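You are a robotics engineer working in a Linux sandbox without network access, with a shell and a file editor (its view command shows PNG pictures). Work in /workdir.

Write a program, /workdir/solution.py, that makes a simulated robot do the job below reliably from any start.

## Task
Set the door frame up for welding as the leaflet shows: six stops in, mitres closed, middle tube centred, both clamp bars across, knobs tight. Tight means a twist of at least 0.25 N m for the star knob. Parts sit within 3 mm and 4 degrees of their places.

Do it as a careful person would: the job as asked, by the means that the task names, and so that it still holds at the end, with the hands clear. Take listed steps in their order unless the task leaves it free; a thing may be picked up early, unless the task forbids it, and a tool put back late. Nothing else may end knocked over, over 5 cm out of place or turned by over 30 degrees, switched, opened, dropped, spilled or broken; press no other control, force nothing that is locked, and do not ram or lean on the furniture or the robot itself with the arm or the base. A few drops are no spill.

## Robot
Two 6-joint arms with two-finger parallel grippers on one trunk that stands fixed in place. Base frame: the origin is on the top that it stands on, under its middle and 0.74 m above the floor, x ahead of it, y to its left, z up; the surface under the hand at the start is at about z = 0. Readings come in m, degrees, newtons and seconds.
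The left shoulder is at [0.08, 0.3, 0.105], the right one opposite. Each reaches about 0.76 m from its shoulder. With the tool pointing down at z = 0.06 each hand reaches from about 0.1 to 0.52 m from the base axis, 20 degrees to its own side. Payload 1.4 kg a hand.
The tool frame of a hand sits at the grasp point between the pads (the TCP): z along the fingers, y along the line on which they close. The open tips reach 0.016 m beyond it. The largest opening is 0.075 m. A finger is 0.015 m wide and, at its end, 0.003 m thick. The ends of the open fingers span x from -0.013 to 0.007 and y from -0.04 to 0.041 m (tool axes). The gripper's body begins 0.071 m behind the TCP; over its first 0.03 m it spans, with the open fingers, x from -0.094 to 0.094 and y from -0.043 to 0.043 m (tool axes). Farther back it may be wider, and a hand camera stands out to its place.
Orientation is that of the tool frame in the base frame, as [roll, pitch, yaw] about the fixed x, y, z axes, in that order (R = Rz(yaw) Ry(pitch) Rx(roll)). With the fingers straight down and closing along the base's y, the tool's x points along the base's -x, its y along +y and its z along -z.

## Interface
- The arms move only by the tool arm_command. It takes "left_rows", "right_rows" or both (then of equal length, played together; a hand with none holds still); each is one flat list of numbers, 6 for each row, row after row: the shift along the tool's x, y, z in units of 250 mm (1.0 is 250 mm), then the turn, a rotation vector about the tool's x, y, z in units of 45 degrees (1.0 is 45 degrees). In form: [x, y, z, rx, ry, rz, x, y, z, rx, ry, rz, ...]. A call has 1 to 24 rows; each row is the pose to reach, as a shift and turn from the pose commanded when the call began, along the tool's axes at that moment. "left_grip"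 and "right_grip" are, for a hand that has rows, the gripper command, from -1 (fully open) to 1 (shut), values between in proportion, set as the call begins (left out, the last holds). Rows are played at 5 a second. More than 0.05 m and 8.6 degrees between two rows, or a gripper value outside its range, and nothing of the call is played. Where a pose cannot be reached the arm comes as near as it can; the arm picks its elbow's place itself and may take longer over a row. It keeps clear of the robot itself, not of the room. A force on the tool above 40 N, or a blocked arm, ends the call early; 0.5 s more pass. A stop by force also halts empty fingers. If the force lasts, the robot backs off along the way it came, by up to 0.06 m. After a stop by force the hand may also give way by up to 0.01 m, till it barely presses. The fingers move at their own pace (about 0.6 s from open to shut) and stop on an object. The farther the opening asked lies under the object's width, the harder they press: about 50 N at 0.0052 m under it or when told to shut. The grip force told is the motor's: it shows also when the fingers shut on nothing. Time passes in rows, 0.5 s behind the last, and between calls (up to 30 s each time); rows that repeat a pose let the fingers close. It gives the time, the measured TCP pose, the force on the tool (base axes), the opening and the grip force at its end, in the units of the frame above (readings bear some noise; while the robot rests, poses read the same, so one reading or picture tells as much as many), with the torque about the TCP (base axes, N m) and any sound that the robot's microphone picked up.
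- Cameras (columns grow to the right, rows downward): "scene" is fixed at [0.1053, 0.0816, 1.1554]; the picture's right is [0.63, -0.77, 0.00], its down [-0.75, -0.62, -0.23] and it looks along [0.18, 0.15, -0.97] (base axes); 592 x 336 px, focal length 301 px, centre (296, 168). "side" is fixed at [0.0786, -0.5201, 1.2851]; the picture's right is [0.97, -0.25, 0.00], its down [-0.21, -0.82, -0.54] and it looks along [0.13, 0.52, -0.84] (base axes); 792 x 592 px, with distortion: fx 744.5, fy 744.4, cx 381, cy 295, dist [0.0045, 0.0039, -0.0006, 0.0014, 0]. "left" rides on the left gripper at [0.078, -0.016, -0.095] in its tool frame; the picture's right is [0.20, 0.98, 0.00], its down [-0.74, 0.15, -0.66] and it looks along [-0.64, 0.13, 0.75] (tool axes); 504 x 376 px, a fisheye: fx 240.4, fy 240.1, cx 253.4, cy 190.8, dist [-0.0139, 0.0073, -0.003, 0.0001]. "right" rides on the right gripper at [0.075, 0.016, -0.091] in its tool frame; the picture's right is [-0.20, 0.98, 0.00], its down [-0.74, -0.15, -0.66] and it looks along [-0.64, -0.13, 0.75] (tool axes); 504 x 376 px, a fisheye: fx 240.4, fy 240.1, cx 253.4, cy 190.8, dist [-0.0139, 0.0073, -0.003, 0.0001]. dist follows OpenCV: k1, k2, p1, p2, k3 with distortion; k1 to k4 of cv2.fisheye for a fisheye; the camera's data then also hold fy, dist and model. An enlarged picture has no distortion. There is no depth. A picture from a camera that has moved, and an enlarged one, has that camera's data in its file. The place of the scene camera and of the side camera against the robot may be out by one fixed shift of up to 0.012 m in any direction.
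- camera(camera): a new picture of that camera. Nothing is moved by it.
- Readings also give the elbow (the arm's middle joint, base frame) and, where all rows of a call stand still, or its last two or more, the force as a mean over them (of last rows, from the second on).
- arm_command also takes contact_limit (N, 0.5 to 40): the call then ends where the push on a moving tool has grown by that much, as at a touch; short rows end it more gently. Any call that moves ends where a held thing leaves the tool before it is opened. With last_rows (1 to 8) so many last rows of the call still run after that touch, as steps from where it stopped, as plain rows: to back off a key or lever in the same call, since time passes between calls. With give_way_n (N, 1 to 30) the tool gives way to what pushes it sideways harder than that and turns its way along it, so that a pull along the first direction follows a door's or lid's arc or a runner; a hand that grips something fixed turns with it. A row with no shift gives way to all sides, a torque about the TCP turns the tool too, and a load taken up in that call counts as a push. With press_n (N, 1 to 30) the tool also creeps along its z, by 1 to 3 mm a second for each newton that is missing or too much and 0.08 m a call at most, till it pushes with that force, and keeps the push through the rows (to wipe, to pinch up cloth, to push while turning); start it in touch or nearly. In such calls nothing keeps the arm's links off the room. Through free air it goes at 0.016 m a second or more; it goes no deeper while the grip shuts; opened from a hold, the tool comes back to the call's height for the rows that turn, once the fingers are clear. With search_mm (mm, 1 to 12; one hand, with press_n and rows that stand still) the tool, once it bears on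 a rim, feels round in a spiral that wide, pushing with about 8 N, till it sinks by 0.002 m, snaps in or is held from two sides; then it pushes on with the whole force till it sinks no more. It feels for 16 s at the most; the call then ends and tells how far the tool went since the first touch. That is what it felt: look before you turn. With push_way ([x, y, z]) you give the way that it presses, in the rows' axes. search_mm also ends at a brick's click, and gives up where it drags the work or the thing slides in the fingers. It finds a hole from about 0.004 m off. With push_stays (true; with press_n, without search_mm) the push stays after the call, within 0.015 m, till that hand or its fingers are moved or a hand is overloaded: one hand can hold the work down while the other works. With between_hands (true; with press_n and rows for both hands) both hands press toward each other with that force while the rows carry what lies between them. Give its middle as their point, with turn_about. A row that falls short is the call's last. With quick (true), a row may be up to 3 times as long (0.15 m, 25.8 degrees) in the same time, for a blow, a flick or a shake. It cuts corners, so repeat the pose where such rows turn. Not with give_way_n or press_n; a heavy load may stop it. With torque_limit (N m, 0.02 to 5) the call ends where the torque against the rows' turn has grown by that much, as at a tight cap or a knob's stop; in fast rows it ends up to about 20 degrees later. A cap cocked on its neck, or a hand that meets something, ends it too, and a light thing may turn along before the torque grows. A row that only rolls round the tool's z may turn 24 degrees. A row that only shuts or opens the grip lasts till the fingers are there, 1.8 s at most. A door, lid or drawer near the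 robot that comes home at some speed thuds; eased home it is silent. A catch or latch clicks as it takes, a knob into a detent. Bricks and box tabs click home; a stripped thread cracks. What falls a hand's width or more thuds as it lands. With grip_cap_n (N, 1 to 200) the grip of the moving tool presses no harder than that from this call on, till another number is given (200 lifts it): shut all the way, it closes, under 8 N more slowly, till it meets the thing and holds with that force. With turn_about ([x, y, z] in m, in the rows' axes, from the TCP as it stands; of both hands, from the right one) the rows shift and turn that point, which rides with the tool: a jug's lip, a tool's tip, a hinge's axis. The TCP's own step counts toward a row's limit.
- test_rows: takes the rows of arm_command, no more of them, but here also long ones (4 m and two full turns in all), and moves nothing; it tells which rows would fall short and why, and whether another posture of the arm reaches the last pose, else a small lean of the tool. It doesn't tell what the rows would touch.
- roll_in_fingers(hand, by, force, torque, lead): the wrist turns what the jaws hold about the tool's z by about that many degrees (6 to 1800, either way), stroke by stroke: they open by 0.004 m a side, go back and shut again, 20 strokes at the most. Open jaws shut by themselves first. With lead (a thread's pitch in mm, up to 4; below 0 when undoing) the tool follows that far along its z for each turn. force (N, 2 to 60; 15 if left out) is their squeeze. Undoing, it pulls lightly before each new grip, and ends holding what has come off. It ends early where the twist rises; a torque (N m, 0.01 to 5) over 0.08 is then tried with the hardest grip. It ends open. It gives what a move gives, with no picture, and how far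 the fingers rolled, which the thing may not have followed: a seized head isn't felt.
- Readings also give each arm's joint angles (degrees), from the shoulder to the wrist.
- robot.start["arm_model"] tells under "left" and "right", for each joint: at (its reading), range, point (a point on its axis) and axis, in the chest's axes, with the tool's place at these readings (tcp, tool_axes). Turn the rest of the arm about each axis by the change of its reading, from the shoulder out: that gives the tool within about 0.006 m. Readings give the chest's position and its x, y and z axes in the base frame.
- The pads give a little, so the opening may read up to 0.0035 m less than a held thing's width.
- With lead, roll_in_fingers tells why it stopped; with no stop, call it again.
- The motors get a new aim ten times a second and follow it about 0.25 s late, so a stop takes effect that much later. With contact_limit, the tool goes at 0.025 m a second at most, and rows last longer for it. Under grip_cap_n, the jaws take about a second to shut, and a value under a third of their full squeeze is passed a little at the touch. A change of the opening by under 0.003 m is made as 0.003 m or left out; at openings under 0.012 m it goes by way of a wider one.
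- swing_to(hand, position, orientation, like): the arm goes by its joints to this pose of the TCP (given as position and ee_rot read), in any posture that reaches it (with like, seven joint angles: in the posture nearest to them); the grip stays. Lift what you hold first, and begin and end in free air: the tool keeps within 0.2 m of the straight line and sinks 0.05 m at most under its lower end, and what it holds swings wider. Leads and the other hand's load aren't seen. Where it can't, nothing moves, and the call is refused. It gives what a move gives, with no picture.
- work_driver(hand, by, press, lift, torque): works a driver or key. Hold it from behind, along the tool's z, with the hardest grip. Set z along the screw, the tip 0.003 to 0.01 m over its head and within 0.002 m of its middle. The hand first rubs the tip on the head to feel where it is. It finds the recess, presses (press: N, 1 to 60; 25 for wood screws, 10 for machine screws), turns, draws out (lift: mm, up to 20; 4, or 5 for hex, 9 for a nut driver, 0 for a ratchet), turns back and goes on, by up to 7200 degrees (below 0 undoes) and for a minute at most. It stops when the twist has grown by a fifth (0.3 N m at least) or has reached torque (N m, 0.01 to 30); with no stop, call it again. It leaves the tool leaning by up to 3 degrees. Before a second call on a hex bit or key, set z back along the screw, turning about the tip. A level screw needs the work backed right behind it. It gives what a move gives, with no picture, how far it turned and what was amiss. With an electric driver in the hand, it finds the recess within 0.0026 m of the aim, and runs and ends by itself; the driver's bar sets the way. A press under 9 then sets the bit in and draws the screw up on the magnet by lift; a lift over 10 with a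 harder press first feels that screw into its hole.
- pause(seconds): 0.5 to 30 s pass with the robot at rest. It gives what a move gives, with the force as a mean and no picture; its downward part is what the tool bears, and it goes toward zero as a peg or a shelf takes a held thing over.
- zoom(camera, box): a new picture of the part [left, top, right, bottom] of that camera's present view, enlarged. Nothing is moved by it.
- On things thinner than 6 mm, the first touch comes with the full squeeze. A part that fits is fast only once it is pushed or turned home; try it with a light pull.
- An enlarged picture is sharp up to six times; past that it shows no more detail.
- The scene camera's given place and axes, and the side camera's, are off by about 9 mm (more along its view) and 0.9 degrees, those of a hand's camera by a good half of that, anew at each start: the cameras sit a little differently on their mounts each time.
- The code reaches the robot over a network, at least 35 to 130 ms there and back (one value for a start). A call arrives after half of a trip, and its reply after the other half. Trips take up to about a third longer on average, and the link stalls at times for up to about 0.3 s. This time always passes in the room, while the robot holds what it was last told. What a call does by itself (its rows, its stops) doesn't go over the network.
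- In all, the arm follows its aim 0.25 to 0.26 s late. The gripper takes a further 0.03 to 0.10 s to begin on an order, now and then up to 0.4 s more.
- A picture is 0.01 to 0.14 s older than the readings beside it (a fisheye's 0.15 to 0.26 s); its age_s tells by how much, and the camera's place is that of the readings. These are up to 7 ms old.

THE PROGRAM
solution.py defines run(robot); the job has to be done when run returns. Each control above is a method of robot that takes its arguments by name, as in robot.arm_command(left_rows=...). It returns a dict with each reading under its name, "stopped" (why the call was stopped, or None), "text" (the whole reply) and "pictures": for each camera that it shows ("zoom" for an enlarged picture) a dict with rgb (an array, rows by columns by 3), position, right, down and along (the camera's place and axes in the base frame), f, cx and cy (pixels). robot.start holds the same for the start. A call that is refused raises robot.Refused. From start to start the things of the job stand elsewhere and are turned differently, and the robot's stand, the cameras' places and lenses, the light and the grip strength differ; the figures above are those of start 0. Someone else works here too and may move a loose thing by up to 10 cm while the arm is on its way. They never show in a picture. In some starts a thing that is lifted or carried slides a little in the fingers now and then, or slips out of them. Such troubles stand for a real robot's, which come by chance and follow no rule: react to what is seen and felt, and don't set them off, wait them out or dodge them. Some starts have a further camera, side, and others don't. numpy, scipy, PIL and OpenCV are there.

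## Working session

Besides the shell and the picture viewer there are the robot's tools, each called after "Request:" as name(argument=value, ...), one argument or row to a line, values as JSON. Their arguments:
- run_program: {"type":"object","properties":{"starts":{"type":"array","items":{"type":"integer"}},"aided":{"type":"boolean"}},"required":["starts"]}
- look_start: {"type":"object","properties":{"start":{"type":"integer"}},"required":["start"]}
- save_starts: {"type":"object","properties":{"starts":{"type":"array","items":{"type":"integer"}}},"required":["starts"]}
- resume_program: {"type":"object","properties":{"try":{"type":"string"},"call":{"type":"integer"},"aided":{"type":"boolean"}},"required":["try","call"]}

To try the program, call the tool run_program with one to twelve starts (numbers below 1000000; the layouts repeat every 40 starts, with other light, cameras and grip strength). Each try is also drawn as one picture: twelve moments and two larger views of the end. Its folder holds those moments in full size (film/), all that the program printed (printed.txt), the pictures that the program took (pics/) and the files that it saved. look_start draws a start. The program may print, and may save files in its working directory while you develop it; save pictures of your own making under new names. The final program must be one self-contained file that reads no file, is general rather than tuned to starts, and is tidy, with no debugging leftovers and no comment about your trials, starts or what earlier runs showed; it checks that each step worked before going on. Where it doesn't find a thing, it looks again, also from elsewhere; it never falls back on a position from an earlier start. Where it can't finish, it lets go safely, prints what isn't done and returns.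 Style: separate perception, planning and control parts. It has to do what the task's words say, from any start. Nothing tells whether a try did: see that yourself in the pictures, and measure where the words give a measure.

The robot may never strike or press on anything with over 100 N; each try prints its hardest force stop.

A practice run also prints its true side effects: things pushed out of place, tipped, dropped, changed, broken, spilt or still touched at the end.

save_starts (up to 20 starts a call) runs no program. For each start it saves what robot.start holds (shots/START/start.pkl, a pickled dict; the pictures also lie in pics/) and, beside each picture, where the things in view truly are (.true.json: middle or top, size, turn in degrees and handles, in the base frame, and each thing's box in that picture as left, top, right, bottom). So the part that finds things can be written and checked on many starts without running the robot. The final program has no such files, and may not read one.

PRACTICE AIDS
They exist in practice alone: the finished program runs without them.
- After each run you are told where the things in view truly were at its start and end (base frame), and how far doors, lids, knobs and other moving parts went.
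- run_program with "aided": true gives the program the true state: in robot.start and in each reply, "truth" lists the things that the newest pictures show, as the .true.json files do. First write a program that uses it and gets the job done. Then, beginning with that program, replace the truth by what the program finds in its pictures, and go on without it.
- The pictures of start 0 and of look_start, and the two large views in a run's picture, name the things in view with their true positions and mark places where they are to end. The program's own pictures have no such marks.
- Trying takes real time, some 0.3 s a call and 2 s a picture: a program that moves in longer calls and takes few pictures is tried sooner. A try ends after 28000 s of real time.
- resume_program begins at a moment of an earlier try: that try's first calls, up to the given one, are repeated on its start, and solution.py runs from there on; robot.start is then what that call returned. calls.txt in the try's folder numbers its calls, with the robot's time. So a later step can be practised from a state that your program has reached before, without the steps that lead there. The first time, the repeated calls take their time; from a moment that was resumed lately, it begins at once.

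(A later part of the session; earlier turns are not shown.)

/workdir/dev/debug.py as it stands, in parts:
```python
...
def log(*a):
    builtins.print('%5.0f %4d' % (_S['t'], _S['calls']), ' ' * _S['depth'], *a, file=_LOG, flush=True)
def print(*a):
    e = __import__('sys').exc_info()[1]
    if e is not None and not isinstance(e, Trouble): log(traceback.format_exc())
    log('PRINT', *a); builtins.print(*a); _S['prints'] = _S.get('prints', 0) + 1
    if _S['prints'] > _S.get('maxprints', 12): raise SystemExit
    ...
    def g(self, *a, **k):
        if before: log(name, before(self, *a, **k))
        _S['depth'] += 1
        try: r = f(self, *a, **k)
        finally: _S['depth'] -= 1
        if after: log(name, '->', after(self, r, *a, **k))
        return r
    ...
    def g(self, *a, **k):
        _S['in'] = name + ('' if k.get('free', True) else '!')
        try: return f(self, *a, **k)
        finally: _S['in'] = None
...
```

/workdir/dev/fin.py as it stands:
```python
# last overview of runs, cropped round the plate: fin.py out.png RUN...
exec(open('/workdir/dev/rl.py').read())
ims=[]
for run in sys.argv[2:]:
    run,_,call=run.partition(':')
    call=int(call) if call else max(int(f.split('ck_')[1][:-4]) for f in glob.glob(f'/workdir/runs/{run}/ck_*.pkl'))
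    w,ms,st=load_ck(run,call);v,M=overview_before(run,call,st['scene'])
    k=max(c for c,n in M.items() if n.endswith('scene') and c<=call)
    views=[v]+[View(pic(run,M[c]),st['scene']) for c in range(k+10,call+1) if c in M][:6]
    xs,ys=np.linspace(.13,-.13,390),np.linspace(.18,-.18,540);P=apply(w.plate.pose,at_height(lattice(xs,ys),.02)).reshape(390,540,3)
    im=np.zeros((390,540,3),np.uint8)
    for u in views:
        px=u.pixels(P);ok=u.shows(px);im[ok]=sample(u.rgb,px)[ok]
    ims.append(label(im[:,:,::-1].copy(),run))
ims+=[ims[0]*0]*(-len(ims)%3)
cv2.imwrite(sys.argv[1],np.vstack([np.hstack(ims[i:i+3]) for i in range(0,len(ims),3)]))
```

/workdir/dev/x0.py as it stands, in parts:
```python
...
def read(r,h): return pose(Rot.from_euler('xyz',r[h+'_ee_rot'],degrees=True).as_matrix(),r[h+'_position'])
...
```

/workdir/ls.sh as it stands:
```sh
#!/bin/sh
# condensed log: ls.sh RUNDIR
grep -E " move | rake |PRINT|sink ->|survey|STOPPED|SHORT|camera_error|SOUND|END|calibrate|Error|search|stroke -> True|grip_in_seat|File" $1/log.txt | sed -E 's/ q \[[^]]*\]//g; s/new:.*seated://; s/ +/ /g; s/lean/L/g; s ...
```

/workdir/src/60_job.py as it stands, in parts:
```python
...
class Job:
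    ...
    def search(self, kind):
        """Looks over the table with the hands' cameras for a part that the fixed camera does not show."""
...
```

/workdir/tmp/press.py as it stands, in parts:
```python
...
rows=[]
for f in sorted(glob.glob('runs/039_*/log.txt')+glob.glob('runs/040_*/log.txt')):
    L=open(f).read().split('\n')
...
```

Request:
run_program(
  starts=[62,63,64,65,66,67,68,69,70,71,72,73],
)

```text
start 62: the program ran to its end; ended at 2107 s after 1582 calls; force stops 0; side effects: none; picture: runs/042_start62/film.png
truly, at the start (base frame, m): round stop middle [0.171, 0.135, 0.021], turned 67.0 degrees; round stop middle [0.205, -0.17, 0.021], turned 41.0 degrees; round stop middle [0.231, 0.182, 0.021], turned 98.0 degrees; round stop middle [0.337, -0.124, 0.021], turned -176.0 degrees; round stop middle [0.054, 0.079, 0.021], turned 129.0 degrees; round stop middle [0.199, -0.001, 0.021], turned -171.0 degrees; long frame tube middle [0.482, 0.584, 0.01], turned -108.0 degrees; long frame tube middle [0.381, 0.555, 0.01], turned -95.0 degrees; short frame tube middle [0.279, 0.528, 0.01], turned -98.0 degrees; short frame tube middle [0.14, 0.603, 0.01], turned -50.0 degrees; middle tube middle [0.228, 0.468, 0.01], turned -95.0 degrees; clamp bar middle [0.526, -0.015, 0.006], turned -72.0 degrees; clamp bar middle [0.512, 0.205, 0.006], turned -15.0 degrees; star knob middle [0.348, -0.191, 0.015], turned 0.0 degrees; star knob middle [0.396, -0.129, 0.015], turned -70.0 degrees
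truly, at the end (base frame, m): round stop middle [0.275, 0.175, 0.03], turned 22.0 degrees; round stop middle [0.325, 0.125, 0.03], turned -123.0 degrees; round stop middle [0.275, 0.325, 0.03], turned 98.0 degrees; round stop middle [0.425, 0.175, 0.03], turned 169.0 degrees; round stop middle [0.375, 0.375, 0.03], turned -127.0 degrees; round stop middle [0.425, 0.325, 0.03], turned -170.0 degrees; long frame tube middle [0.297, 0.25, 0.034], turned -90.0 degrees; long frame tube middle [0.404, 0.25, 0.034], turned 90.0 degrees; short frame tube middle [0.35, 0.353, 0.034], turned -180.0 degrees; short frame tube middle [0.349, 0.147, 0.034], turned 0.0 degrees; middle tube middle [0.35, 0.25, 0.034], turned -180.0 degrees; clamp bar middle [0.35, 0.2, 0.05], turned -89.0 degrees; clamp bar middle [0.35, 0.3, 0.05], turned 90.0 degrees; star knob middle [0.35, 0.2, 0.07], turned -127.0 degrees; star knob middle [0.35, 0.3, 0.07], turned 131.0 degrees
The door frame is set up.

start 63: the program ran to its end; ended at 1938 s after 1228 calls; force stops 0; side effects: none; picture: runs/042_start63/film.png
truly, at the start (base frame, m): round stop middle [0.415, -0.068, 0.021], turned -59.0 degrees; round stop middle [0.202, 0.064, 0.021], turned -165.0 degrees; round stop middle [0.449, 0.036, 0.021], turned -10.0 degrees; round stop middle [0.134, 0.04, 0.021], turned 129.0 degrees; round stop middle [0.624, -0.177, 0.021], turned -70.0 degrees; round stop middle [0.523, 0.104, 0.021], turned -179.0 degrees; long frame tube middle [0.573, 0.548, 0.01], turned 86.0 degrees; long frame tube middle [0.408, 0.551, 0.01], turned -111.0 degrees; short frame tube middle [0.244, 0.499, 0.01], turned -106.0 degrees; short frame tube middle [0.104, 0.565, 0.01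], turned -48.0 degrees; middle tube middle [0.236, 0.669, 0.01], turned 40.0 degrees; clamp bar middle [0.191, 0.288, 0.006], turned -16.0 degrees; clamp bar middle [0.504, 0.273, 0.006], turned -11.0 degrees; star knob middle [0.185, -0.117, 0.015], turned -146.0 degrees; star knob middle [0.514, -0.139, 0.015], turned 34.0 degrees; door frame leaflet middle [0.657, 0.206, 0.133], turned -89.0 degrees
truly, at the end (base frame, m): round stop middle [0.325, 0.125, 0.03], turned 106.0 degrees; round stop middle [0.275, 0.325, 0.03], turned -165.0 degrees; round stop middle [0.375, 0.375, 0.03], turned -99.0 degrees; round stop middle [0.425, 0.325, 0.03], turned 92.0 degrees; round stop middle [0.275, 0.175, 0.03], turned -70.0 degrees; round stop middle [0.425, 0.175, 0.03], turned -163.0 degrees; long frame tube middle [0.297, 0.251, 0.034], turned -90.0 degrees; long frame tube middle [0.403, 0.249, 0.034], turned 90.0 degrees; short frame tube middle [0.351, 0.351, 0.034], turned -180.0 degrees; short frame tube middle [0.349, 0.148, 0.034], turned 1.0 degrees; middle tube middle [0.351, 0.25, 0.034], turned 0.0 degrees; clamp bar middle [0.349, 0.2, 0.05], turned -90.0 degrees; clamp bar middle [0.349, 0.3, 0.05], turned 90.0 degrees; star knob middle [0.35, 0.3, 0.07], turned -138.0 degrees; star knob middle [0.35, 0.2, 0.07], turned 154.0 degrees
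Looking again: a stop is not where it was seen.
The door frame is set up.

start 64: the program ran to its end; ended at 2349 s after 1668 calls; force stops 0; side effects: none; picture: runs/042_start64/film.png
truly, at the start (base frame, m): round stop middle [0.182, 0.043, 0.021], turned 78.0 degrees; round stop middle [0.204, -0.229, 0.012], turned -94.0 degrees; round stop middle [0.13, -0.216, 0.021], turned 53.0 degrees; round stop middle [0.477, -0.23, 0.021], turned -114.0 degrees; round stop middle [0.24, -0.136, 0.021], turned 50.0 degrees; round stop middle [0.23, -0.082, 0.021], turned 19.0 degrees; long frame tube middle [0.511, 0.435, 0.01], turned -87.0 degrees; long frame tube middle [0.454, 0.395, 0.01], turned -98.0 degrees; short frame tube middle [0.348, 0.332, 0.01], turned -72.0 degrees; short frame tube middle [0.285, 0.377, 0.01], turned 88.0 degrees; middle tube middle [0.124, 0.181, 0.01], turned 49.0 degrees; clamp bar middle [0.132, -0.034, 0.006], turned -173.0 degrees; clamp bar middle [0.393, -0.256, 0.006], turned 11.0 degrees; star knob middle [0.49, -0.145, 0.015], turned -22.0 degrees; star knob middle [0.398, -0.13, 0.015], turned 151.0 degrees; door frame leaflet middle [0.657, 0.109, 0.133], turned -89.0 degrees
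truly, at the end (base frame, m): round stop middle [0.275, -0.025, 0.03], turned 78.0 degrees; round stop middle [0.375, 0.175, 0.03], turned -55.0 degrees; round stop middle [0.425, 0.125, 0.03], turned -21.0 degrees; round stop middle [0.275, 0.125, 0.03], turned 113.0 degrees; round stop middle [0.325, -0.075, 0.03], turned 52.0 degrees; round stop middle [0.425, -0.025, 0.03], turned -56.0 degrees; long frame tube middle [0.297, 0.049, 0.034], turned -90.0 degrees; long frame tube middle [0.403, 0.05, 0.034], turned 90.0 degrees; short frame tube middle [0.35, -0.051, 0.034], turned 0.0 degrees; short frame tube middle [0.35, 0.152, 0.034], turned -180.0 degrees; middle tube middle [0.351, 0.05, 0.034], turned -180.0 degrees; clamp bar middle [0.35, 0.1, 0.05], turned -90.0 degrees; clamp bar middle [0.35, 0.0, 0.05], turned -90.0 degrees; star knob middle [0.35, 0.1, 0.07], turned 35.0 degrees; star knob middle [0.35, 0.0, 0.07], turned 58.0 degrees
The door frame is set up.

start 65: the program ran to its end; ended at 2399 s after 1659 calls; force stops 0; side effects: none; picture: runs/042_start65/film.png
truly, at the start (base frame, m): round stop middle [0.195, -0.029, 0.021], turned -96.0 degrees; round stop middle [0.128, -0.401, 0.021], turned -176.0 degrees; round stop middle [0.202, -0.254, 0.021], turned -78.0 degrees; round stop middle [0.401, -0.379, 0.021], turned -69.0 degrees; round stop middle [0.152, -0.255, 0.021], turned 87.0 degrees; round stop middle [0.382, -0.614, 0.021], turned -95.0 degrees; long frame tube middle [0.546, 0.223, 0.01], turned 41.0 degrees; long frame tube middle [0.386, 0.164, 0.01], turned -88.0 degrees; short frame tube middle [0.33, 0.12, 0.01], turned -90.0 degrees; short frame tube middle [0.199, 0.115, 0.01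], turned -92.0 degrees; middle tube middle [0.512, 0.048, 0.01], turned 17.0 degrees; clamp bar middle [0.44, -0.583, 0.006], turned 176.0 degrees; clamp bar middle [0.477, -0.458, 0.006], turned -58.0 degrees; star knob middle [0.289, -0.525, 0.015], turned 109.0 degrees; star knob middle [0.504, -0.357, 0.015], turned -74.0 degrees
truly, at the end (base frame, m): round stop middle [0.275, -0.075, 0.03], turned 127.0 degrees; round stop middle [0.425, -0.075, 0.03], turned -40.0 degrees; round stop middle [0.275, -0.225, 0.03], turned -48.0 degrees; round stop middle [0.425, -0.225, 0.03], turned -11.0 degrees; round stop middle [0.375, -0.025, 0.03], turned 72.0 degrees; round stop middle [0.325, -0.275, 0.03], turned 100.0 degrees; long frame tube middle [0.403, -0.151, 0.034], turned 90.0 degrees; long frame tube middle [0.297, -0.151, 0.034], turned -90.0 degrees; short frame tube middle [0.351, -0.252, 0.034], turned -1.0 degrees; short frame tube middle [0.349, -0.048, 0.034], turned 179.0 degrees; middle tube middle [0.35, -0.15, 0.034], turned 0.0 degrees; clamp bar middle [0.35, -0.201, 0.05], turned -90.0 degrees; clamp bar middle [0.35, -0.1, 0.05], turned -90.0 degrees; star knob middle [0.35, -0.1, 0.07], turned -103.0 degrees; star knob middle [0.35, -0.2, 0.07], turned -143.0 degrees
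The door frame is set up.

start 66: the program ran to its end; ended at 2052 s after 1403 calls; force stops 0; side effects: none; picture: runs/042_start66/film.png
truly, at the start (base frame, m): round stop middle [0.373, 0.054, 0.021], turned -101.0 degrees; round stop middle [0.215, 0.042, 0.021], turned -160.0 degrees; round stop middle [0.103, 0.009, 0.021], turned 51.0 degrees; round stop middle [0.228, 0.205, 0.021], turned 109.0 degrees; round stop middle [0.204, -0.129, 0.021], turned 153.0 degrees; round stop middle [0.426, -0.169, 0.021], turned -125.0 degrees; long frame tube middle [0.532, 0.588, 0.01], turned 8.0 degrees; long frame tube middle [0.387, 0.563, 0.01], turned -86.0 degrees; short frame tube middle [0.267, 0.528, 0.01], turned -88.0 degrees; short frame tube middle [0.109, 0.501, 0.01], turned -125.0 degrees; middle tube middle [0.221, 0.753, 0.01], turned 87.0 degrees; clamp bar middle [0.558, -0.123, 0.006], turned 26.0 degrees; clamp bar middle [0.469, -0.031, 0.006], turned 11.0 degrees; star knob middle [0.325, -0.169, 0.015], turned -39.0 degrees; star knob middle [0.476, 0.202, 0.015], turned 34.0 degrees; door frame leaflet middle [0.644, 0.299, 0.133], turned -93.0 degrees
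truly, at the end (base frame, m): round stop middle [0.275, 0.325, 0.03], turned -147.0 degrees; round stop middle [0.275, 0.175, 0.03], turned -163.0 degrees; round stop middle [0.375, 0.375, 0.03], turned 153.0 degrees; round stop middle [0.425, 0.175, 0.03], turned 138.0 degrees; round stop middle [0.425, 0.325, 0.03], turned -28.0 degrees; round stop middle [0.325, 0.125, 0.03], turned 55.0 degrees; long frame tube middle [0.297, 0.25, 0.034], turned -90.0 degrees; long frame tube middle [0.403, 0.249, 0.034], turned 90.0 degrees; short frame tube middle [0.35, 0.147, 0.034], turned 0.0 degrees; short frame tube middle [0.35, 0.353, 0.034], turned -179.0 degrees; middle tube middle [0.351, 0.25, 0.034], turned 0.0 degrees; clamp bar middle [0.35, 0.2, 0.05], turned -90.0 degrees; clamp bar middle [0.35, 0.3, 0.05], turned 90.0 degrees; star knob middle [0.35, 0.2, 0.07], turned -82.0 degrees; star knob middle [0.35, 0.3, 0.07], turned 33.0 degrees
Looking again: a short tube is not where it was seen.
The door frame is set up.

start 67: the program ran to its end; ended at 2586 s after 1758 calls; force stops 0; side effects: none; picture: runs/042_start67/film.png
truly, at the start (base frame, m): round stop middle [0.214, -0.156, 0.021], turned -26.0 degrees; round stop middle [0.15, 0.146, 0.021], turned 115.0 degrees; round stop middle [0.147, 0.201, 0.021], turned 166.0 degrees; round stop middle [0.205, 0.231, 0.021], turned -113.0 degrees; round stop middle [0.208, 0.145, 0.021], turned 24.0 degrees; round stop middle [0.189, -0.101, 0.021], turned -130.0 degrees; long frame tube middle [0.53, 0.612, 0.01], turned 128.0 degrees; long frame tube middle [0.391, 0.604, 0.01], turned -86.0 degrees; short frame tube middle [0.286, 0.512, 0.01], turned 102.0 degrees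; short frame tube middle [0.17, 0.545, 0.01], turned 54.0 degrees; middle tube middle [0.323, 0.678, 0.01], turned 118.0 degrees; clamp bar middle [0.523, -0.248, 0.006], turned -42.0 degrees; clamp bar middle [0.497, -0.107, 0.006], turned 86.0 degrees; star knob middle [0.112, 0.085, 0.015], turned 33.0 degrees; star knob middle [0.485, 0.153, 0.015], turned -150.0 degrees; door frame leaflet middle [0.645, 0.163, 0.133], turned -90.0 degrees
truly, at the end (base frame, m): round stop middle [0.375, 0.375, 0.03], turned -146.0 degrees; round stop middle [0.425, 0.325, 0.03], turned -140.0 degrees; round stop middle [0.325, 0.125, 0.03], turned -164.0 degrees; round stop middle [0.275, 0.325, 0.03], turned -38.0 degrees; round stop middle [0.275, 0.175, 0.03], turned 25.0 degrees; round stop middle [0.425, 0.175, 0.03], turned 96.0 degrees; long frame tube middle [0.297, 0.251, 0.034], turned -90.0 degrees; long frame tube middle [0.403, 0.249, 0.034], turned 90.0 degrees; short frame tube middle [0.35, 0.147, 0.034], turned 1.0 degrees; short frame tube middle [0.351, 0.352, 0.034], turned -179.0 degrees; middle tube middle [0.35, 0.25, 0.034], turned 180.0 degrees; clamp bar middle [0.351, 0.2, 0.05], turned 90.0 degrees; clamp bar middle [0.35, 0.301, 0.05], turned -90.0 degrees; star knob middle [0.35, 0.3, 0.07], turned 57.0 degrees; star knob middle [0.35, 0.2, 0.07], turned 139.0 degrees
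Looking again: a long tube is not where it was seen.
The door frame is set up.

start 68: the program ran to its end; ended at 1966 s after 1241 calls; force stops 0; side effects: none; picture: runs/042_start68/film.png
truly, at the start (base frame, m): round stop middle [0.12, -0.482, 0.021], turned -79.0 degrees; round stop middle [0.234, -0.513, 0.021], turned 44.0 degrees; round stop middle [0.208, -0.291, 0.021], turned 55.0 degrees; round stop middle [0.053, -0.517, 0.021], turned -13.0 degrees; round stop middle [0.201, -0.371, 0.021], turned 162.0 degrees; round stop middle [0.267, -0.689, 0.021], turned 146.0 degrees; long frame tube middle [0.504, 0.117, 0.01], turned -98.0 degrees; long frame tube middle [0.402, 0.098, 0.01], turned -86.0 degrees; short frame tube middle [0.31, 0.028, 0.01], turned -68.0 degrees; short frame tube middle [0.147, -0.079, 0.01], turned -141.0 degrees; middle tube middle [0.254, 0.183, 0.01], turned 9.0 degrees; clamp bar middle [0.504, -0.447, 0.006], turned -14.0 degrees; clamp bar middle [0.559, -0.554, 0.006], turned -94.0 degrees; star knob middle [0.434, -0.538, 0.015], turned 156.0 degrees; star knob middle [0.638, -0.639, 0.015], turned 25.0 degrees
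truly, at the end (base frame, m): round stop middle [0.425, -0.325, 0.03], turned -78.0 degrees; round stop middle [0.275, -0.175, 0.03], turned 44.0 degrees; round stop middle [0.425, -0.175, 0.03], turned 56.0 degrees; round stop middle [0.375, -0.125, 0.03], turned -13.0 degrees; round stop middle [0.275, -0.325, 0.03], turned -124.0 degrees; round stop middle [0.325, -0.375, 0.03], turned 101.0 degrees; long frame tube middle [0.403, -0.25, 0.034], turned 90.0 degrees; long frame tube middle [0.297, -0.249, 0.034], turned -90.0 degrees; short frame tube middle [0.349, -0.353, 0.034], turned 0.0 degrees; short frame tube middle [0.35, -0.147, 0.034], turned 180.0 degrees; middle tube middle [0.351, -0.25, 0.034], turned -179.0 degrees; clamp bar middle [0.35, -0.2, 0.05], turned -90.0 degrees; clamp bar middle [0.349, -0.3, 0.05], turned -90.0 degrees; star knob middle [0.35, -0.2, 0.07], turned -84.0 degrees; star knob middle [0.35, -0.3, 0.07], turned 73.0 degrees
Looking again: stopped in row 9 (left hand): the held thing left the tool; the commanded pose is now the measured one.
The door frame is set up.

start 69: the program ran to its end; ended at 1988 s after 1325 calls; force stops 0; side effects: none; picture: runs/042_start69/film.png
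truly, at the start (base frame, m): round stop middle [0.165, -0.058, 0.021], turned -30.0 degrees; round stop middle [0.389, 0.003, 0.021], turned 27.0 degrees; round stop middle [0.305, -0.147, 0.021], turned 126.0 degrees; round stop middle [0.197, 0.212, 0.021], turned -116.0 degrees; round stop middle [0.508, 0.281, 0.021], turned -2.0 degrees; round stop middle [0.14, 0.247, 0.021], turned -63.0 degrees; long frame tube middle [0.453, 0.655, 0.01], turned 104.0 degrees; long frame tube middle [0.388, 0.578, 0.01], turned -90.0 degrees; short frame tube middle [0.324, 0.509, 0.01], turned -88.0 degrees; short frame tube middle [0.224, 0.565, 0.01], turned 6.0 degrees; middle tube middle [0.195, 0.737, 0.01], turned -87.0 degrees; clamp bar middle [0.526, 0.019, 0.006], turned -179.0 degrees; clamp bar middle [0.476, -0.232, 0.006], turned 5.0 degrees; star knob middle [0.455, -0.056, 0.015], turned 18.0 degrees; star knob middle [0.509, 0.143, 0.015], turned 4.0 degrees; door frame leaflet middle [0.673, 0.278, 0.133], turned -86.0 degrees
truly, at the end (base frame, m): round stop middle [0.425, 0.175, 0.03], turned -15.0 degrees; round stop middle [0.425, 0.325, 0.03], turned -32.0 degrees; round stop middle [0.325, 0.125, 0.03], turned -100.0 degrees; round stop middle [0.275, 0.325, 0.03], turned -129.0 degrees; round stop middle [0.275, 0.175, 0.03], turned -105.0 degrees; round stop middle [0.375, 0.375, 0.03], turned 178.0 degrees; long frame tube middle [0.297, 0.25, 0.034], turned -90.0 degrees; long frame tube middle [0.403, 0.25, 0.034], turned 90.0 degrees; short frame tube middle [0.35, 0.353, 0.034], turned -180.0 degrees; short frame tube middle [0.35, 0.148, 0.034], turned -1.0 degrees; middle tube middle [0.351, 0.25, 0.034], turned -180.0 degrees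; clamp bar middle [0.35, 0.299, 0.05], turned 90.0 degrees; clamp bar middle [0.35, 0.2, 0.05], turned 90.0 degrees; star knob middle [0.35, 0.3, 0.07], turned -29.0 degrees; star knob middle [0.35, 0.2, 0.07], turned -75.0 degrees
Looking again: stopped in row 6 (left hand): the held thing left the tool; the commanded pose is now the measured one.
Looking again: stopped in row 6 (right hand): the held thing left the tool; the commanded pose is now the measured one.
The door frame is set up.

start 70: the program ran to its end; ended at 2202 s after 1583 calls; force stops 0; side effects: none; picture: runs/042_start70/film.png
truly, at the start (base frame, m): round stop middle [0.151, 0.074, 0.021], turned 133.0 degrees; round stop middle [0.125, 0.135, 0.021], turned 106.0 degrees; round stop middle [0.148, 0.021, 0.021], turned -99.0 degrees; round stop middle [0.082, -0.055, 0.021], turned 155.0 degrees; round stop middle [0.205, 0.005, 0.021], turned 101.0 degrees; round stop middle [0.398, -0.325, 0.021], turned -94.0 degrees; long frame tube middle [0.474, 0.549, 0.01], turned 88.0 degrees; long frame tube middle [0.419, 0.478, 0.01], turned -97.0 degrees; short frame tube middle [0.304, 0.434, 0.01], turned 121.0 degrees; short frame tube middle [0.183, 0.424, 0.01], turned 38.0 degrees; middle tube middle [0.258, 0.576, 0.01], turned -4.0 degrees; clamp bar middle [0.494, 0.051, 0.006], turned 153.0 degrees; clamp bar middle [0.471, -0.191, 0.006], turned 70.0 degrees; star knob middle [0.266, -0.225, 0.015], turned -67.0 degrees; star knob middle [0.489, -0.061, 0.015], turned -16.0 degrees
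truly, at the end (base frame, m): round stop middle [0.425, 0.225, 0.03], turned 177.0 degrees; round stop middle [0.275, 0.225, 0.03], turned 105.0 degrees; round stop middle [0.375, 0.275, 0.03], turned 6.0 degrees; round stop middle [0.425, 0.075, 0.03], turned 5.0 degrees; round stop middle [0.275, 0.075, 0.03], turned 101.0 degrees; round stop middle [0.325, 0.025, 0.03], turned 161.0 degrees; long frame tube middle [0.297, 0.15, 0.034], turned -90.0 degrees; long frame tube middle [0.403, 0.15, 0.034], turned 90.0 degrees; short frame tube middle [0.35, 0.047, 0.034], turned -1.0 degrees; short frame tube middle [0.35, 0.252, 0.034], turned -180.0 degrees; middle tube middle [0.351, 0.15, 0.034], turned 0.0 degrees; clamp bar middle [0.349, 0.1, 0.05], turned 90.0 degrees; clamp bar middle [0.349, 0.2, 0.05], turned -90.0 degrees; star knob middle [0.35, 0.2, 0.07], turned -25.0 degrees; star knob middle [0.35, 0.1, 0.07], turned 38.0 degrees
Looking again: a long tube is not where it was seen.
The door frame is set up.

start 71: the program ran to its end; ended at 2622 s after 1950 calls; force stops 0; side effects: none; picture: runs/042_start71/film.png
truly, at the start (base frame, m): round stop middle [0.163, 0.026, 0.021], turned 130.0 degrees; round stop middle [0.204, 0.194, 0.021], turned 46.0 degrees; round stop middle [0.114, 0.144, 0.021], turned -125.0 degrees; round stop middle [0.189, -0.166, 0.021], turned 104.0 degrees; round stop middle [0.238, -0.137, 0.021], turned -87.0 degrees; round stop middle [0.451, -0.035, 0.021], turned 157.0 degrees; long frame tube middle [0.478, 0.662, 0.01], turned -109.0 degrees; long frame tube middle [0.38, 0.562, 0.01], turned -85.0 degrees; short frame tube middle [0.317, 0.548, 0.01], turned -97.0 degrees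; short frame tube middle [0.108, 0.474, 0.01], turned 122.0 degrees; middle tube middle [0.187, 0.282, 0.01], turned -35.0 degrees; clamp bar middle [0.594, 0.017, 0.006], turned -151.0 degrees; clamp bar middle [0.518, 0.164, 0.006], turned 8.0 degrees; star knob middle [0.379, -0.027, 0.015], turned 91.0 degrees; star knob middle [0.464, -0.149, 0.015], turned -154.0 degrees; door frame leaflet middle [0.672, 0.325, 0.133], turned -89.0 degrees
truly, at the end (base frame, m): round stop middle [0.425, 0.175, 0.03], turned 158.0 degrees; round stop middle [0.275, 0.325, 0.03], turned 2.0 degrees; round stop middle [0.275, 0.175, 0.03], turned -5.0 degrees; round stop middle [0.375, 0.375, 0.03], turned 15.0 degrees; round stop middle [0.325, 0.125, 0.03], turned 122.0 degrees; round stop middle [0.425, 0.325, 0.03], turned 51.0 degrees; long frame tube middle [0.297, 0.25, 0.034], turned -90.0 degrees; long frame tube middle [0.403, 0.25, 0.034], turned 90.0 degrees; short frame tube middle [0.349, 0.352, 0.034], turned -180.0 degrees; short frame tube middle [0.35, 0.148, 0.034], turned 0.0 degrees; middle tube middle [0.35, 0.25, 0.034], turned -1.0 degrees; clamp bar middle [0.349, 0.2, 0.05], turned -90.0 degrees; clamp bar middle [0.351, 0.299, 0.05], turned -90.0 degrees; star knob middle [0.35, 0.3, 0.07], turned -112.0 degrees; star knob middle [0.35, 0.2, 0.07], turned -162.0 degrees
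Looking again: stopped in row 9 (left hand): the held thing left the tool; the commanded pose is now the measured one.
Looking again: stopped in row 6 (left hand): the held thing left the tool; the commanded pose is now the measured one.
The door frame is set up.

start 72: the program ran to its end; ended at 1848 s after 1184 calls; force stops 0; side effects: none; picture: runs/042_start72/film.png
truly, at the start (base frame, m): round stop middle [0.133, 0.045, 0.021], turned 15.0 degrees; round stop middle [0.199, 0.015, 0.021], turned -10.0 degrees; round stop middle [0.199, 0.172, 0.021], turned 95.0 degrees; round stop middle [0.155, -0.11, 0.021], turned 89.0 degrees; round stop middle [0.138, 0.106, 0.021], turned 15.0 degrees; round stop middle [0.113, -0.146, 0.021], turned -89.0 degrees; long frame tube middle [0.479, 0.582, 0.01], turned 117.0 degrees; long frame tube middle [0.382, 0.583, 0.01], turned -90.0 degrees; short frame tube middle [0.33, 0.497, 0.01], turned -103.0 degrees; short frame tube middle [0.162, 0.505, 0.01], turned 41.0 degrees; middle tube middle [0.228, 0.615, 0.01], turned -85.0 degrees; clamp bar middle [0.512, 0.115, 0.006], turned 13.0 degrees; clamp bar middle [0.437, -0.166, 0.006], turned 13.0 degrees; star knob middle [0.28, -0.175, 0.015], turned -9.0 degrees; star knob middle [0.645, -0.036, 0.015], turned -140.0 degrees; door frame leaflet middle [0.669, 0.326, 0.133], turned -87.0 degrees
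truly, at the end (base frame, m): round stop middle [0.425, 0.175, 0.03], turned 149.0 degrees; round stop middle [0.425, 0.325, 0.03], turned 20.0 degrees; round stop middle [0.275, 0.325, 0.03], turned 95.0 degrees; round stop middle [0.325, 0.125, 0.03], turned 76.0 degrees; round stop middle [0.275, 0.175, 0.03], turned 15.0 degrees; round stop middle [0.375, 0.375, 0.03], turned 107.0 degrees; long frame tube middle [0.297, 0.25, 0.034], turned -90.0 degrees; long frame tube middle [0.403, 0.25, 0.034], turned 90.0 degrees; short frame tube middle [0.351, 0.352, 0.034], turned -180.0 degrees; short frame tube middle [0.35, 0.148, 0.034], turned -1.0 degrees; middle tube middle [0.351, 0.25, 0.034], turned 179.0 degrees; clamp bar middle [0.349, 0.3, 0.05], turned 90.0 degrees; clamp bar middle [0.35, 0.2, 0.05], turned 90.0 degrees; star knob middle [0.35, 0.3, 0.07], turned 73.0 degrees; star knob middle [0.35, 0.2, 0.07], turned -164.0 degrees
The door frame is set up.

start 73: the program ran to its end; ended at 2480 s after 2472 calls; force stops 0; side effects: none; picture: runs/042_start73/film.png
truly, at the start (base frame, m): round stop middle [0.179, -0.08, 0.021], turned 161.0 degrees; round stop middle [0.142, 0.252, 0.021], turned 129.0 degrees; round stop middle [0.15, 0.071, 0.021], turned -125.0 degrees; round stop middle [0.232, 0.116, 0.021], turned 32.0 degrees; round stop middle [0.052, 0.119, 0.021], turned -118.0 degrees; round stop middle [0.226, -0.132, 0.021], turned 94.0 degrees; long frame tube middle [0.478, 0.544, 0.01], turned 78.0 degrees; long frame tube middle [0.389, 0.565, 0.01], turned -87.0 degrees; short frame tube middle [0.329, 0.533, 0.01], turned 94.0 degrees; short frame tube middle [0.183, 0.47, 0.01], turned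 -104.0 degrees; middle tube middle [0.221, 0.661, 0.01], turned -73.0 degrees; clamp bar middle [0.5, 0.319, 0.006], turned 13.0 degrees; clamp bar middle [0.541, 0.017, 0.006], turned -105.0 degrees; star knob middle [0.325, -0.192, 0.015], turned 171.0 degrees; star knob middle [0.458, -0.12, 0.015], turned 83.0 degrees; door frame leaflet middle [0.656, 0.331, 0.133], turned -85.0 degrees
truly, at the end (base frame, m): round stop middle [0.425, 0.175, 0.03], turned 25.0 degrees; round stop middle [0.425, 0.325, 0.03], turned -135.0 degrees; round stop middle [0.275, 0.325, 0.03], turned -21.0 degrees; round stop middle [0.275, 0.175, 0.03], turned 32.0 degrees; round stop middle [0.325, 0.125, 0.03], turned -121.0 degrees; round stop middle [0.375, 0.375, 0.03], turned -25.0 degrees; long frame tube middle [0.297, 0.25, 0.034], turned -90.0 degrees; long frame tube middle [0.403, 0.25, 0.034], turned 90.0 degrees; short frame tube middle [0.35, 0.148, 0.034], turned 0.0 degrees; short frame tube middle [0.35, 0.352, 0.034], turned -180.0 degrees; middle tube middle [0.35, 0.25, 0.034], turned 0.0 degrees; clamp bar middle [0.35, 0.3, 0.05], turned -90.0 degrees; clamp bar middle [0.349, 0.2, 0.05], turned -90.0 degrees; star knob middle [0.35, 0.3, 0.07], turned 155.0 degrees; star knob middle [0.35, 0.2, 0.07], turned 161.0 degrees
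Looking again: stopped in row 6 (left hand): the held thing left the tool; the commanded pose is now the measured one.
Looking again: the robot is in its own way.
Looking again: the robot is in its own way.
Looking again: a stop does not go into its place.
Looking again: stopped in row 7 (left hand): the held thing left the tool; the commanded pose is now the measured one.
The door frame is set up.
```

```bash
cd /workdir; sed -i "s#glob.glob('runs/039_\*/log.txt')+glob.glob('runs/040_\*/log.txt')#glob.glob('runs/042_*/log.txt')#" tmp/press.py && python3 tmp/press.py | cut -c10-; echo; for r in 040 042; do echo $r sinkFalse $(cat runs/${r}_*/log.txt | grep -c "sink -> False") regrips $(cat runs/${r}_*/log.txt | grep -c "grip_in_seat"); done; ./ls.sh runs/042_start73 150 | head -48
```

```text
65 left row 1 20 16 carry -0.3 -10.5 -1.2 -4.3 51.8 2.6 0.7
65 right row 1 0 16 regrip -0.1 -9.5 0.8 -4.7 52.6 0.6 0.0
63 left row 1 30 16 carry 0.4 -6.7 -0.9 -4.0 52.7 0.9 0.2
65 right row 1 0 16 regrip 0.1 -9.3 3.0 -5.3 52.7 1.3 -0.0
65 right row 1 0 16 regrip -0.1 -9.3 0.2 -4.5 52.7 0.2 0.0
66 left row 1 20 16 carry -0.1 -7.4 0.2 -4.5 52.7 0.1 0.0
62 left row 1 10 16 carry -0.1 -7.5 1.6 -6.4 52.9 0.8 0.1
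71 left row 1 0 16 regrip 0.2 -7.8 1.2 -6.1 52.9 -0.3 -0.0
72 left row 1 0 16 carry -0.5 -8.0 0.4 -5.8 52.9 0.4 -0.0
68 right row 1 20 16 carry 0.5 -7.9 -0.2 -5.3 53.0 0.6 -0.0
71 left row 1 0 16 carry 0.2 -6.8 0.9 -5.0 53.0 1.1 -0.0
73 left row 1 10 16 carry -0.5 -9.2 0.3 -6.0 53.0 1.5 -0.0
64 left row 1 0 16 carry 0.5 -9.6 1.0 -4.3 53.1 -0.6 -0.1
69 left row 1 10 16 carry 0.3 -8.4 -0.5 -5.3 53.1 0.9 0.0
73 left row 1 0 16 regrip 0.2 -6.9 0.6 -4.9 53.1 0.0 -0.1
67 left row 1 0 16 regrip 0.3 -8.1 0.3 -6.3 53.2 0.4 -0.1
67 left row 1 0 16 carry 0.5 -7.9 -1.0 -6.3 53.3 -1.8 0.0
70 left row 1 10 16 carry 0.7 -10.6 -1.2 -3.9 53.6 4.4 -0.0
70 left row 1 0 16 regrip 0.4 -9.9 0.2 -4.8 53.6 0.6 -0.0
73 left row 4 0 16 carry 0.0 -10.1 -0.6 -5.9 53.1 -0.0 0.0
66 left row 4 0 16 carry -0.4 -8.7 -0.7 -6.5 53.2 -0.5 0.1
72 left row 4 0 16 carry -0.2 -9.1 -1.4 -5.7 53.2 -0.1 -0.1
67 left row 4 0 16 carry 0.1 -10.0 -0.8 -6.3 53.3 0.9 -0.0
69 left row 4 0 16 carry 0.4 -10.0 -1.5 -4.4 53.3 -0.1 -0.1
71 left row 4 0 16 carry -0.5 -9.0 -0.8 -4.5 53.3 -0.3 0.0
63 left row 4 0 16 carry -0.7 -8.7 -0.8 -5.4 53.4 -0.2 0.1
64 left row 4 0 16 carry -0.2 -9.9 -2.5 -6.8 53.4 0.1 0.2
68 right row 4 10 16 carry -0.4 -9.0 0.7 -6.1 53.4 -0.4 0.1
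70 left row 4 0 16 carry 0.2 -10.4 -1.1 -6.3 53.4 -0.1 0.1
65 right row 4 0 16 carry 0.3 -10.3 1.6 -7.1 53.5 -0.4 -0.1
62 left row 4 0 16 carry -0.1 -8.9 -1.5 -4.8 53.6 -0.4 0.0

040 sinkFalse 44 regrips 28
042 sinkFalse 32 regrips 12
 27 19 camera_error -> [-4.28 3.88 -0. ]
 70 41 calibrate left 10 0.45 [ 0.61 0.11 0.28 -0.22 -0.79 -2.71] [ 9.09 -3.28 1.2 ]
 120 66 calibrate right 10 0.31 [-1.13 0.3 0.4 1.38 -0.97 -0.48] [ 7.49 -4.56 -0.2 ]
 133 105 survey -> n=15 
 133 110 planned, search refused/ok [0, 5] cpu 2
 133 110 move left stop  [157. 67. 21.] L 0 ==> left stop B1 at [285. 319. 30.] L 0
 220 145 sink -> True
 232 164 survey -> n=15 
 232 172 planned, search refused/ok [1, 7] cpu 1
 232 172 move left stop  [184. -84. 21.] L 0 ==> left stop E4 at [433. 167. 30.] L 0
 277 196 sink -> True
 290 215 survey -> n=15 
 290 223 planned, search refused/ok [1, 7] cpu 1
 290 223 move left stop  [239. 111. 21.] L 0 ==> left stop E1 at [283. 169. 30.] L 0
 343 257 sink -> True
 357 276 survey -> n=15 
 357 299 planned, search refused/ok [2, 21] cpu 1
 357 299 move left stop  [ 59. 117. 21.] L 5 ==> left stop F2 at [333. 118. 30.] L 5
 412 333 sink -> True
 426 353 survey -> n=15 
 426 353 move left stop  [ 230. -137. 21.] L 5 ==> left stop A3 at [386. 368. 30.] L 5
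 470 376 sink -> True
 482 395 survey -> n=15 
 482 446 planned, search refused/ok [32, 19] cpu 2
 482 446 move left stop  [152. 248. 21.] L 15 ==> left stop B4 at [435. 317. 30.] L 15
 505 455 STOPPED stopped in row 6 (left hand): the held thing left the tool; the commanded pose is now the measured one
 506 456 PRINT Looking again: stopped in row 6 (left hand): the held thing left the tool; the commanded pose is now the measured one.
 517 475 survey -> n=15 
 517 700 planned, search refused/ok [56, 169] cpu 14
 517 700 rake left stop [128. 256. 20.] [198. 326. 20.]
 558 708 SHORT left hand out of reach, approached as far as the arm can row 2 (row 2: the arm would meet the robot's body; short by 0.003 m and 0.0 de
 559 709 PRINT Looking again: the robot is in its own way.
 572 729 survey -> n=15 
 572 954 planned, search refused/ok [56, 169] cpu 14
 572 954 rake left stop [128. 256. 20.] [199. 327. 20.]
 611 962 SHORT left hand out of reach, approached as far as the arm can row 2 (row 2: the arm would meet the robot's body; short by 0.004 m and 0.0 de
 612 963 PRINT Looking again: the robot is in its own way.
 625 983 survey -> n=15 
 625 1213 planned, search refused/ok [59, 171] cpu 17
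 625 1213 rake left stop [134. 251. 20.] [184. 337. 20.]
 688 1245 survey -> n=15 
 688 1280 planned, search refused/ok [1, 34] cpu 9
 688 1280 move left stop  [187. 351. 12.] L 10 ==> left stop  [260. 540. 12.] L 10
 735 1311 survey -> n=15 
 735 1311 move left stop  [263. 534. 12.] L 35 ==> left stop B4 at [435. 317. 30.] L 55
 787 1347 sink -> False
 802 1360 sink -> False
 823 1379 sink -> False
```

```bash
cd /workdir && ./ls.sh runs/042_start73 150 | sed -n 49,66p; awk '$1>=735 && $1<=830' runs/042_start73/log.txt | cut -c1-200; cat > tmp/nf.py <<'EOF'
import glob,re
for f in sorted(glob.glob('runs/042_*/log.txt')):
    L=open(f).read().split('\n')
    for i,l in enumerate(L):
        if 'plate share' in l and i+1<len(L) and L[i+1].rstrip().endswith('sink'):
            j=i-1;g=[]
            while 'fit#' in L[j] and 'plate' not in L[j]: g.insert(0,L[j]); j-=1
            if not g: continue
            s=[(float(re.search(r'share (\S+)',x).group(1)),re.search(r'fit#(\d+) (.*) share',x).groups(),re.search(r'moved (.*)',x).group(1)) for x in g]
            b=max(s)
            if b[0]>s[0][0]+.03: print(f[5:-8],s[0],b)
EOF
python3 tmp/nf.py
```

```text
 836 1391 sink -> False
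 850 1402 sink -> False
 865 1414 sink -> False
 882 1429 sink -> False
 896 1443 sink -> False
 916 1453 PRINT Looking again: a stop does not go into its place.
 924 1471 survey -> n=15 
 924 1497 planned, search refused/ok [4, 22] cpu 3
 924 1497 move left stop  [268. 531. 12.] L 45 ==> left stop  [120. 600. 20.] L 45
 967 1529 survey -> n=15 
 967 1529 move left stop  [127. 599. 20.] L 0 ==> left stop B4 at [435. 317. 30.] L 0
 1004 1552 sink -> True
 1015 1571 survey -> n=15 
 1015 1571 move left long tube  [403. 557. 10.] L 0 ==> left long tube row 4 at [412. 242. 34.] L 0
 1072 1610 sink -> True
 1089 1632 survey -> n=15 lon(53.1 -0.0 0.0|0.3)
 1089 1632 move left long tube  [491. 534. 10.] L 10 ==> left long tube row 1 at [306. 244. 34.] L 10
 1174 1697 sink -> True
  735 1297   anchor -> left [-0.03  0.01  0.06 -0.07  0.09 -0.03] None
  735 1311   seats s88/100 s89/100 s83/100 s66/100 s79/100
  735 1311  survey -> n=15 new: short[195,465,10] stop[263,534,12] seated: 
  735 1311  move left stop None at [263. 534.  12.] lean 35 gap 16 q [-78.  23. 115.  53.  58.  72.] ==> left stop B4 at [435. 317.  30.] lean 55 gap 16 q [-23.  16. 114.  40.  36. -75.]
  740 1312   set_opening -> 40.0 w 39.9
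  745 1315   fit#35 stop share 0.73 moved [-3.7  2.5  3.   0.   0.   0.1]
  747 1316   move_to -> err [ 2.5 -0.2 -1.4 -0.7 -0.1 -0.1] F [0.6, 0.3, 1.9]
  748 1317   settle -> True err [ 1.1  0.2 -1.6 -0.6 -0.2 -0.2] F [1.3, 1.0, 1.6]
  750 1318   move_to -> err [ 0.1 -2.  -0.6 -0.6 -0.1  0.2] F [0.1, -0.8, 1.4]
  750 1318   settle -> True err [ 0.1 -2.  -0.6 -0.6 -0.1  0.2] F [0.1, -0.8, 1.4]
  751 1319   set_opening -> 0.0 w 22.9
  762 1324   fit#36 stop share 0.78 moved [-0.2 -0.1 -0.1 -0.6 -0.3  0. ]
  762 1324   fit#37 stop share 0.78 moved [-0.1 -0.2 -0.1 -1.2 -0.7  0. ]
  762 1325   fit#38 plate share 0.82 moved [-1.3  0.2 -1.1  0.4  0.1  0. ]
  762 1325   sink 
  765 1326    move_to -> err [-1.1  0.7 -3.1  0.3  0.5 -0.1] F [0.0, 1.7, 0.4]
  776 1336      fit#39 plate share 0.81 moved [ 1.4 -0.3 -0.4  0.  -0.2 -0.2]
  778 1339      fit#40 plate share 0.81 moved [ 0.5 -0.2  0.9 -0.4 -0.  -0.1]
  780 1341      fit#41 plate share 0.79 moved [-1.1  0.5 -0.8  0.5  0.1 -0.2]
  784 1345      fit#42 plate share 0.80 moved [ 0.9 -0.3  0.8 -0.4  0.   0.2]
  785 1346     settle -> False err [-0.8 -0.5 -0.1  0.1 -0.1  1.1] F [1.7, 2.7, -0.4]
  785 1346    guide -> 
  787 1347    move_to -> err [ 4.7 -4.7 17.4 -2.2 -2.8 -0.1] F [-2.3, 1.3, 7.7]
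  787 1347   sink -> False
  789 1348   move_to -> err [-2.   0.2 -1.   0.1  0.5  0.2] F [0.0, -0.7, -2.8]
  789 1349   fit#43 stop share 0.79 moved [ 0.  -0.1 -0.  -0.5 -0.3 -0. ]
  789 1349   fit#44 stop share 0.79 moved [ 0.  -0.   0.  -0.5 -0.4 -0. ]
  789 1350   fit#45 plate share 0.86 moved [-0.7 -0.2 -0.4  0.2 -0.2  0.1]
  789 1350   sink 
  792 1351    move_to -> err [-0.5  0.7 -0.7 -0.1  0.1  0.3] F [-0.5, 0.7, 0.5]
  795 1354      fit#46 plate share 0.81 moved [ 0.1  0.2 -0.6  0.2  0.2 -0.1]
  800 1359      fit#47 plate share 0.78 moved [-0.1 -0.1 -0.2 -0.1  0.  -0. ]
  800 1359     settle -> True err [-0.4  0.2 -0.3  0.1 -0.5  0.1] F [2.9, 1.5, -1.4]
  800 1359    guide -> 
  802 1360    move_to -> err [-0.9 -0.7 17.8 -1.1 -1.   0.3] F [-5.9, 5.7, 10.4]
  802 1360   sink -> False
  804 1361   move_to -> err [-0.9 -0.1 -2.1 -0.1  0.4  0. ] F [-0.3, -0.1, -2.7]
  804 1362   fit#48 stop share 0.82 moved [-0.3  0.4  0.1  0.2  0.1 -0. ]
  804 1362   fit#49 stop share 0.83 moved [-0.2  0.4  0.1  0.2  0.1 -0. ]
  804 1363   fit#50 plate share 0.87 moved [-0.  -0.2  0.9 -0.1 -0.1  0.2]
  804 1363   sink 
  807 1364    move_to -> err [-1.2 -0.3 -2.  -0.1  0.5  0.3] F [-0.6, 0.8, 2.1]
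  813 1370      fit#51 plate share 0.82 moved [ 0.2 -0.1  0.  -0.1 -0.  -0.1]
  819 1376      fit#52 plate share 0.82 moved [-0.2  0.4 -0.4  0.1  0.1 -0.1]
  820 1378      fit#53 plate share 0.85 moved [ 0.1 -0.2  0.3 -0.1 -0.  -0.1]
  820 1378     settle -> True err [-0.6  0.  -0.6  0.2 -0.2  0.6] F [2.0, 0.8, -1.0]
  820 1378    guide -> 
  823 1379    move_to -> err [ 5.9 -4.7 17.9 -1.9 -2.5 -0. ] F [-1.7, 1.6, 7.5]
  823 1379   sink -> False
  824 1380   move_to -> err [-1.2 -1.2 -1.3 -0.1  0.4 -0.3] F [0.6, -0.7, -3.3]
  824 1381   fit#54 stop share 0.79 moved [ 0.1 -0.1 -0.  -0.3 -0.2 -0. ]
  824 1381   fit#55 stop share 0.79 moved [ 0.1 -0.1 -0.  -0.4 -0.2 -0. ]
  824 1382   fit#56 plate share 0.88 moved [ 0.4  0.6  0.2 -0.  -0.1  0.4]
  824 1382   sink 
  828 1383    move_to -> err [-0.6 -1.3 -0.3 -0.   0.2  0.1] F [0.3, 0.3, 0.0]
042_start62 (0.62, ('77', 'short tube'), '[ 0.  -0.1 -2.2  0.4 -1.3 -0.1]') (0.69, ('81', 'short tube'), '[ 0.4 -0.  -2.6  0.3 -1.6 -0.2]')
042_start65 (0.68, ('93', 'short tube'), '[-2.5  0.5  3.8 -0.2 -2.3  0.4]') (0.72, ('97', 'short tube'), '[-2.9  0.5  4.4 -0.3 -1.8  0.4]')
042_start69 (0.65, ('56', 'long tube'), '[ 0.   3.5 -0.2  0.3  0.1 -0.1]') (0.7, ('60', 'long tube'), '[-0.6  3.5 -3.2 -2.4 -0.   0.5]')
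042_start69 (0.71, ('103', 'short tube'), '[-0.2  0.2 -2.2  0.2 -1.5  0.1]') (0.75, ('107', 'short tube'), '[-0.1  0.3 -2.6  0.1 -1.8  0.1]')
042_start69 (0.62, ('121', 'middle tube'), '[ 0.6 -0.1 -4.8  0.1 -2.8 -0.1]') (0.68, ('122', 'middle tube'), '[ 0.7 -0.  -5.   0.1 -2.9 -0.1]')
042_start71 (0.71, ('45', 'long tube'), '[ 0.2  1.1 -1.7  0.6 -0.2 -0.2]') (0.77, ('49', 'long tube'), '[ 0.4  1.3 -2.1  0.3 -0.1 -0.2]')
042_start71 (0.6, ('74', 'long tube'), '[-0.2 -0.9  3.7  2.3 -0.  -0.6]') (0.64, ('78', 'long tube'), '[-1.2 -0.1  0.3 -1.2  0.1  0.3]')
042_start73 (0.74, ('109', 'long tube'), '[-0.3  1.9 -1.  -0.7 -0.3 -0.6]') (0.79, ('113', 'long tube'), '[ 0.8 -0.6 -4.5 -1.8 -0.3 -0.9]')
042_start73 (0.5, ('215', 'star knob'), '[-1.4 -1.9 -1.4  2.4 -1.5 -0.1]') (0.57, ('216', 'star knob'), '[-1.2 -1.4 -1.8  3.3 -1.9 -0.2]')
```

```bash
cd /workdir && python3 dev/fin.py tmp/fin42.png $(cd runs; ls -d 042_start*) && for r in runs/042_start*; do echo ${r#runs/042_} $(grep "stroke -> True" $r/log.txt | sed 's/.*twist//; s/w .*//' | tr '\n' ';') $(grep -c SOUND $r/log.txt); done; cat runs/04[02]_*/log.txt | grep SOUND | sed 's/.*SOUND//' | cut -c1-60 | sed -E 's/[0-9.]+//g' | sort | uniq -c
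```

```text
start62 0.77 ; 0.73 ; 0
start63 0.80 ; 0.82 ; 0
start64 0.86 ; 0.77 ; 0
start65 0.82 ; 0.61 ; 0
start66 0.85 ; 0.65 ; 0
start67 0.74 ; 0.96 ; 0
start68 0.81 ; 0.69 ; 0
start69 0.95 ; 0.82 ; 0
start70 0.87 ; 0.65 ; 0
start71 0.85 ; 0.66 ; 0
start72 0.83 ; 0.69 ; 0
start73 0.86 ; 0.81 ; 0
```

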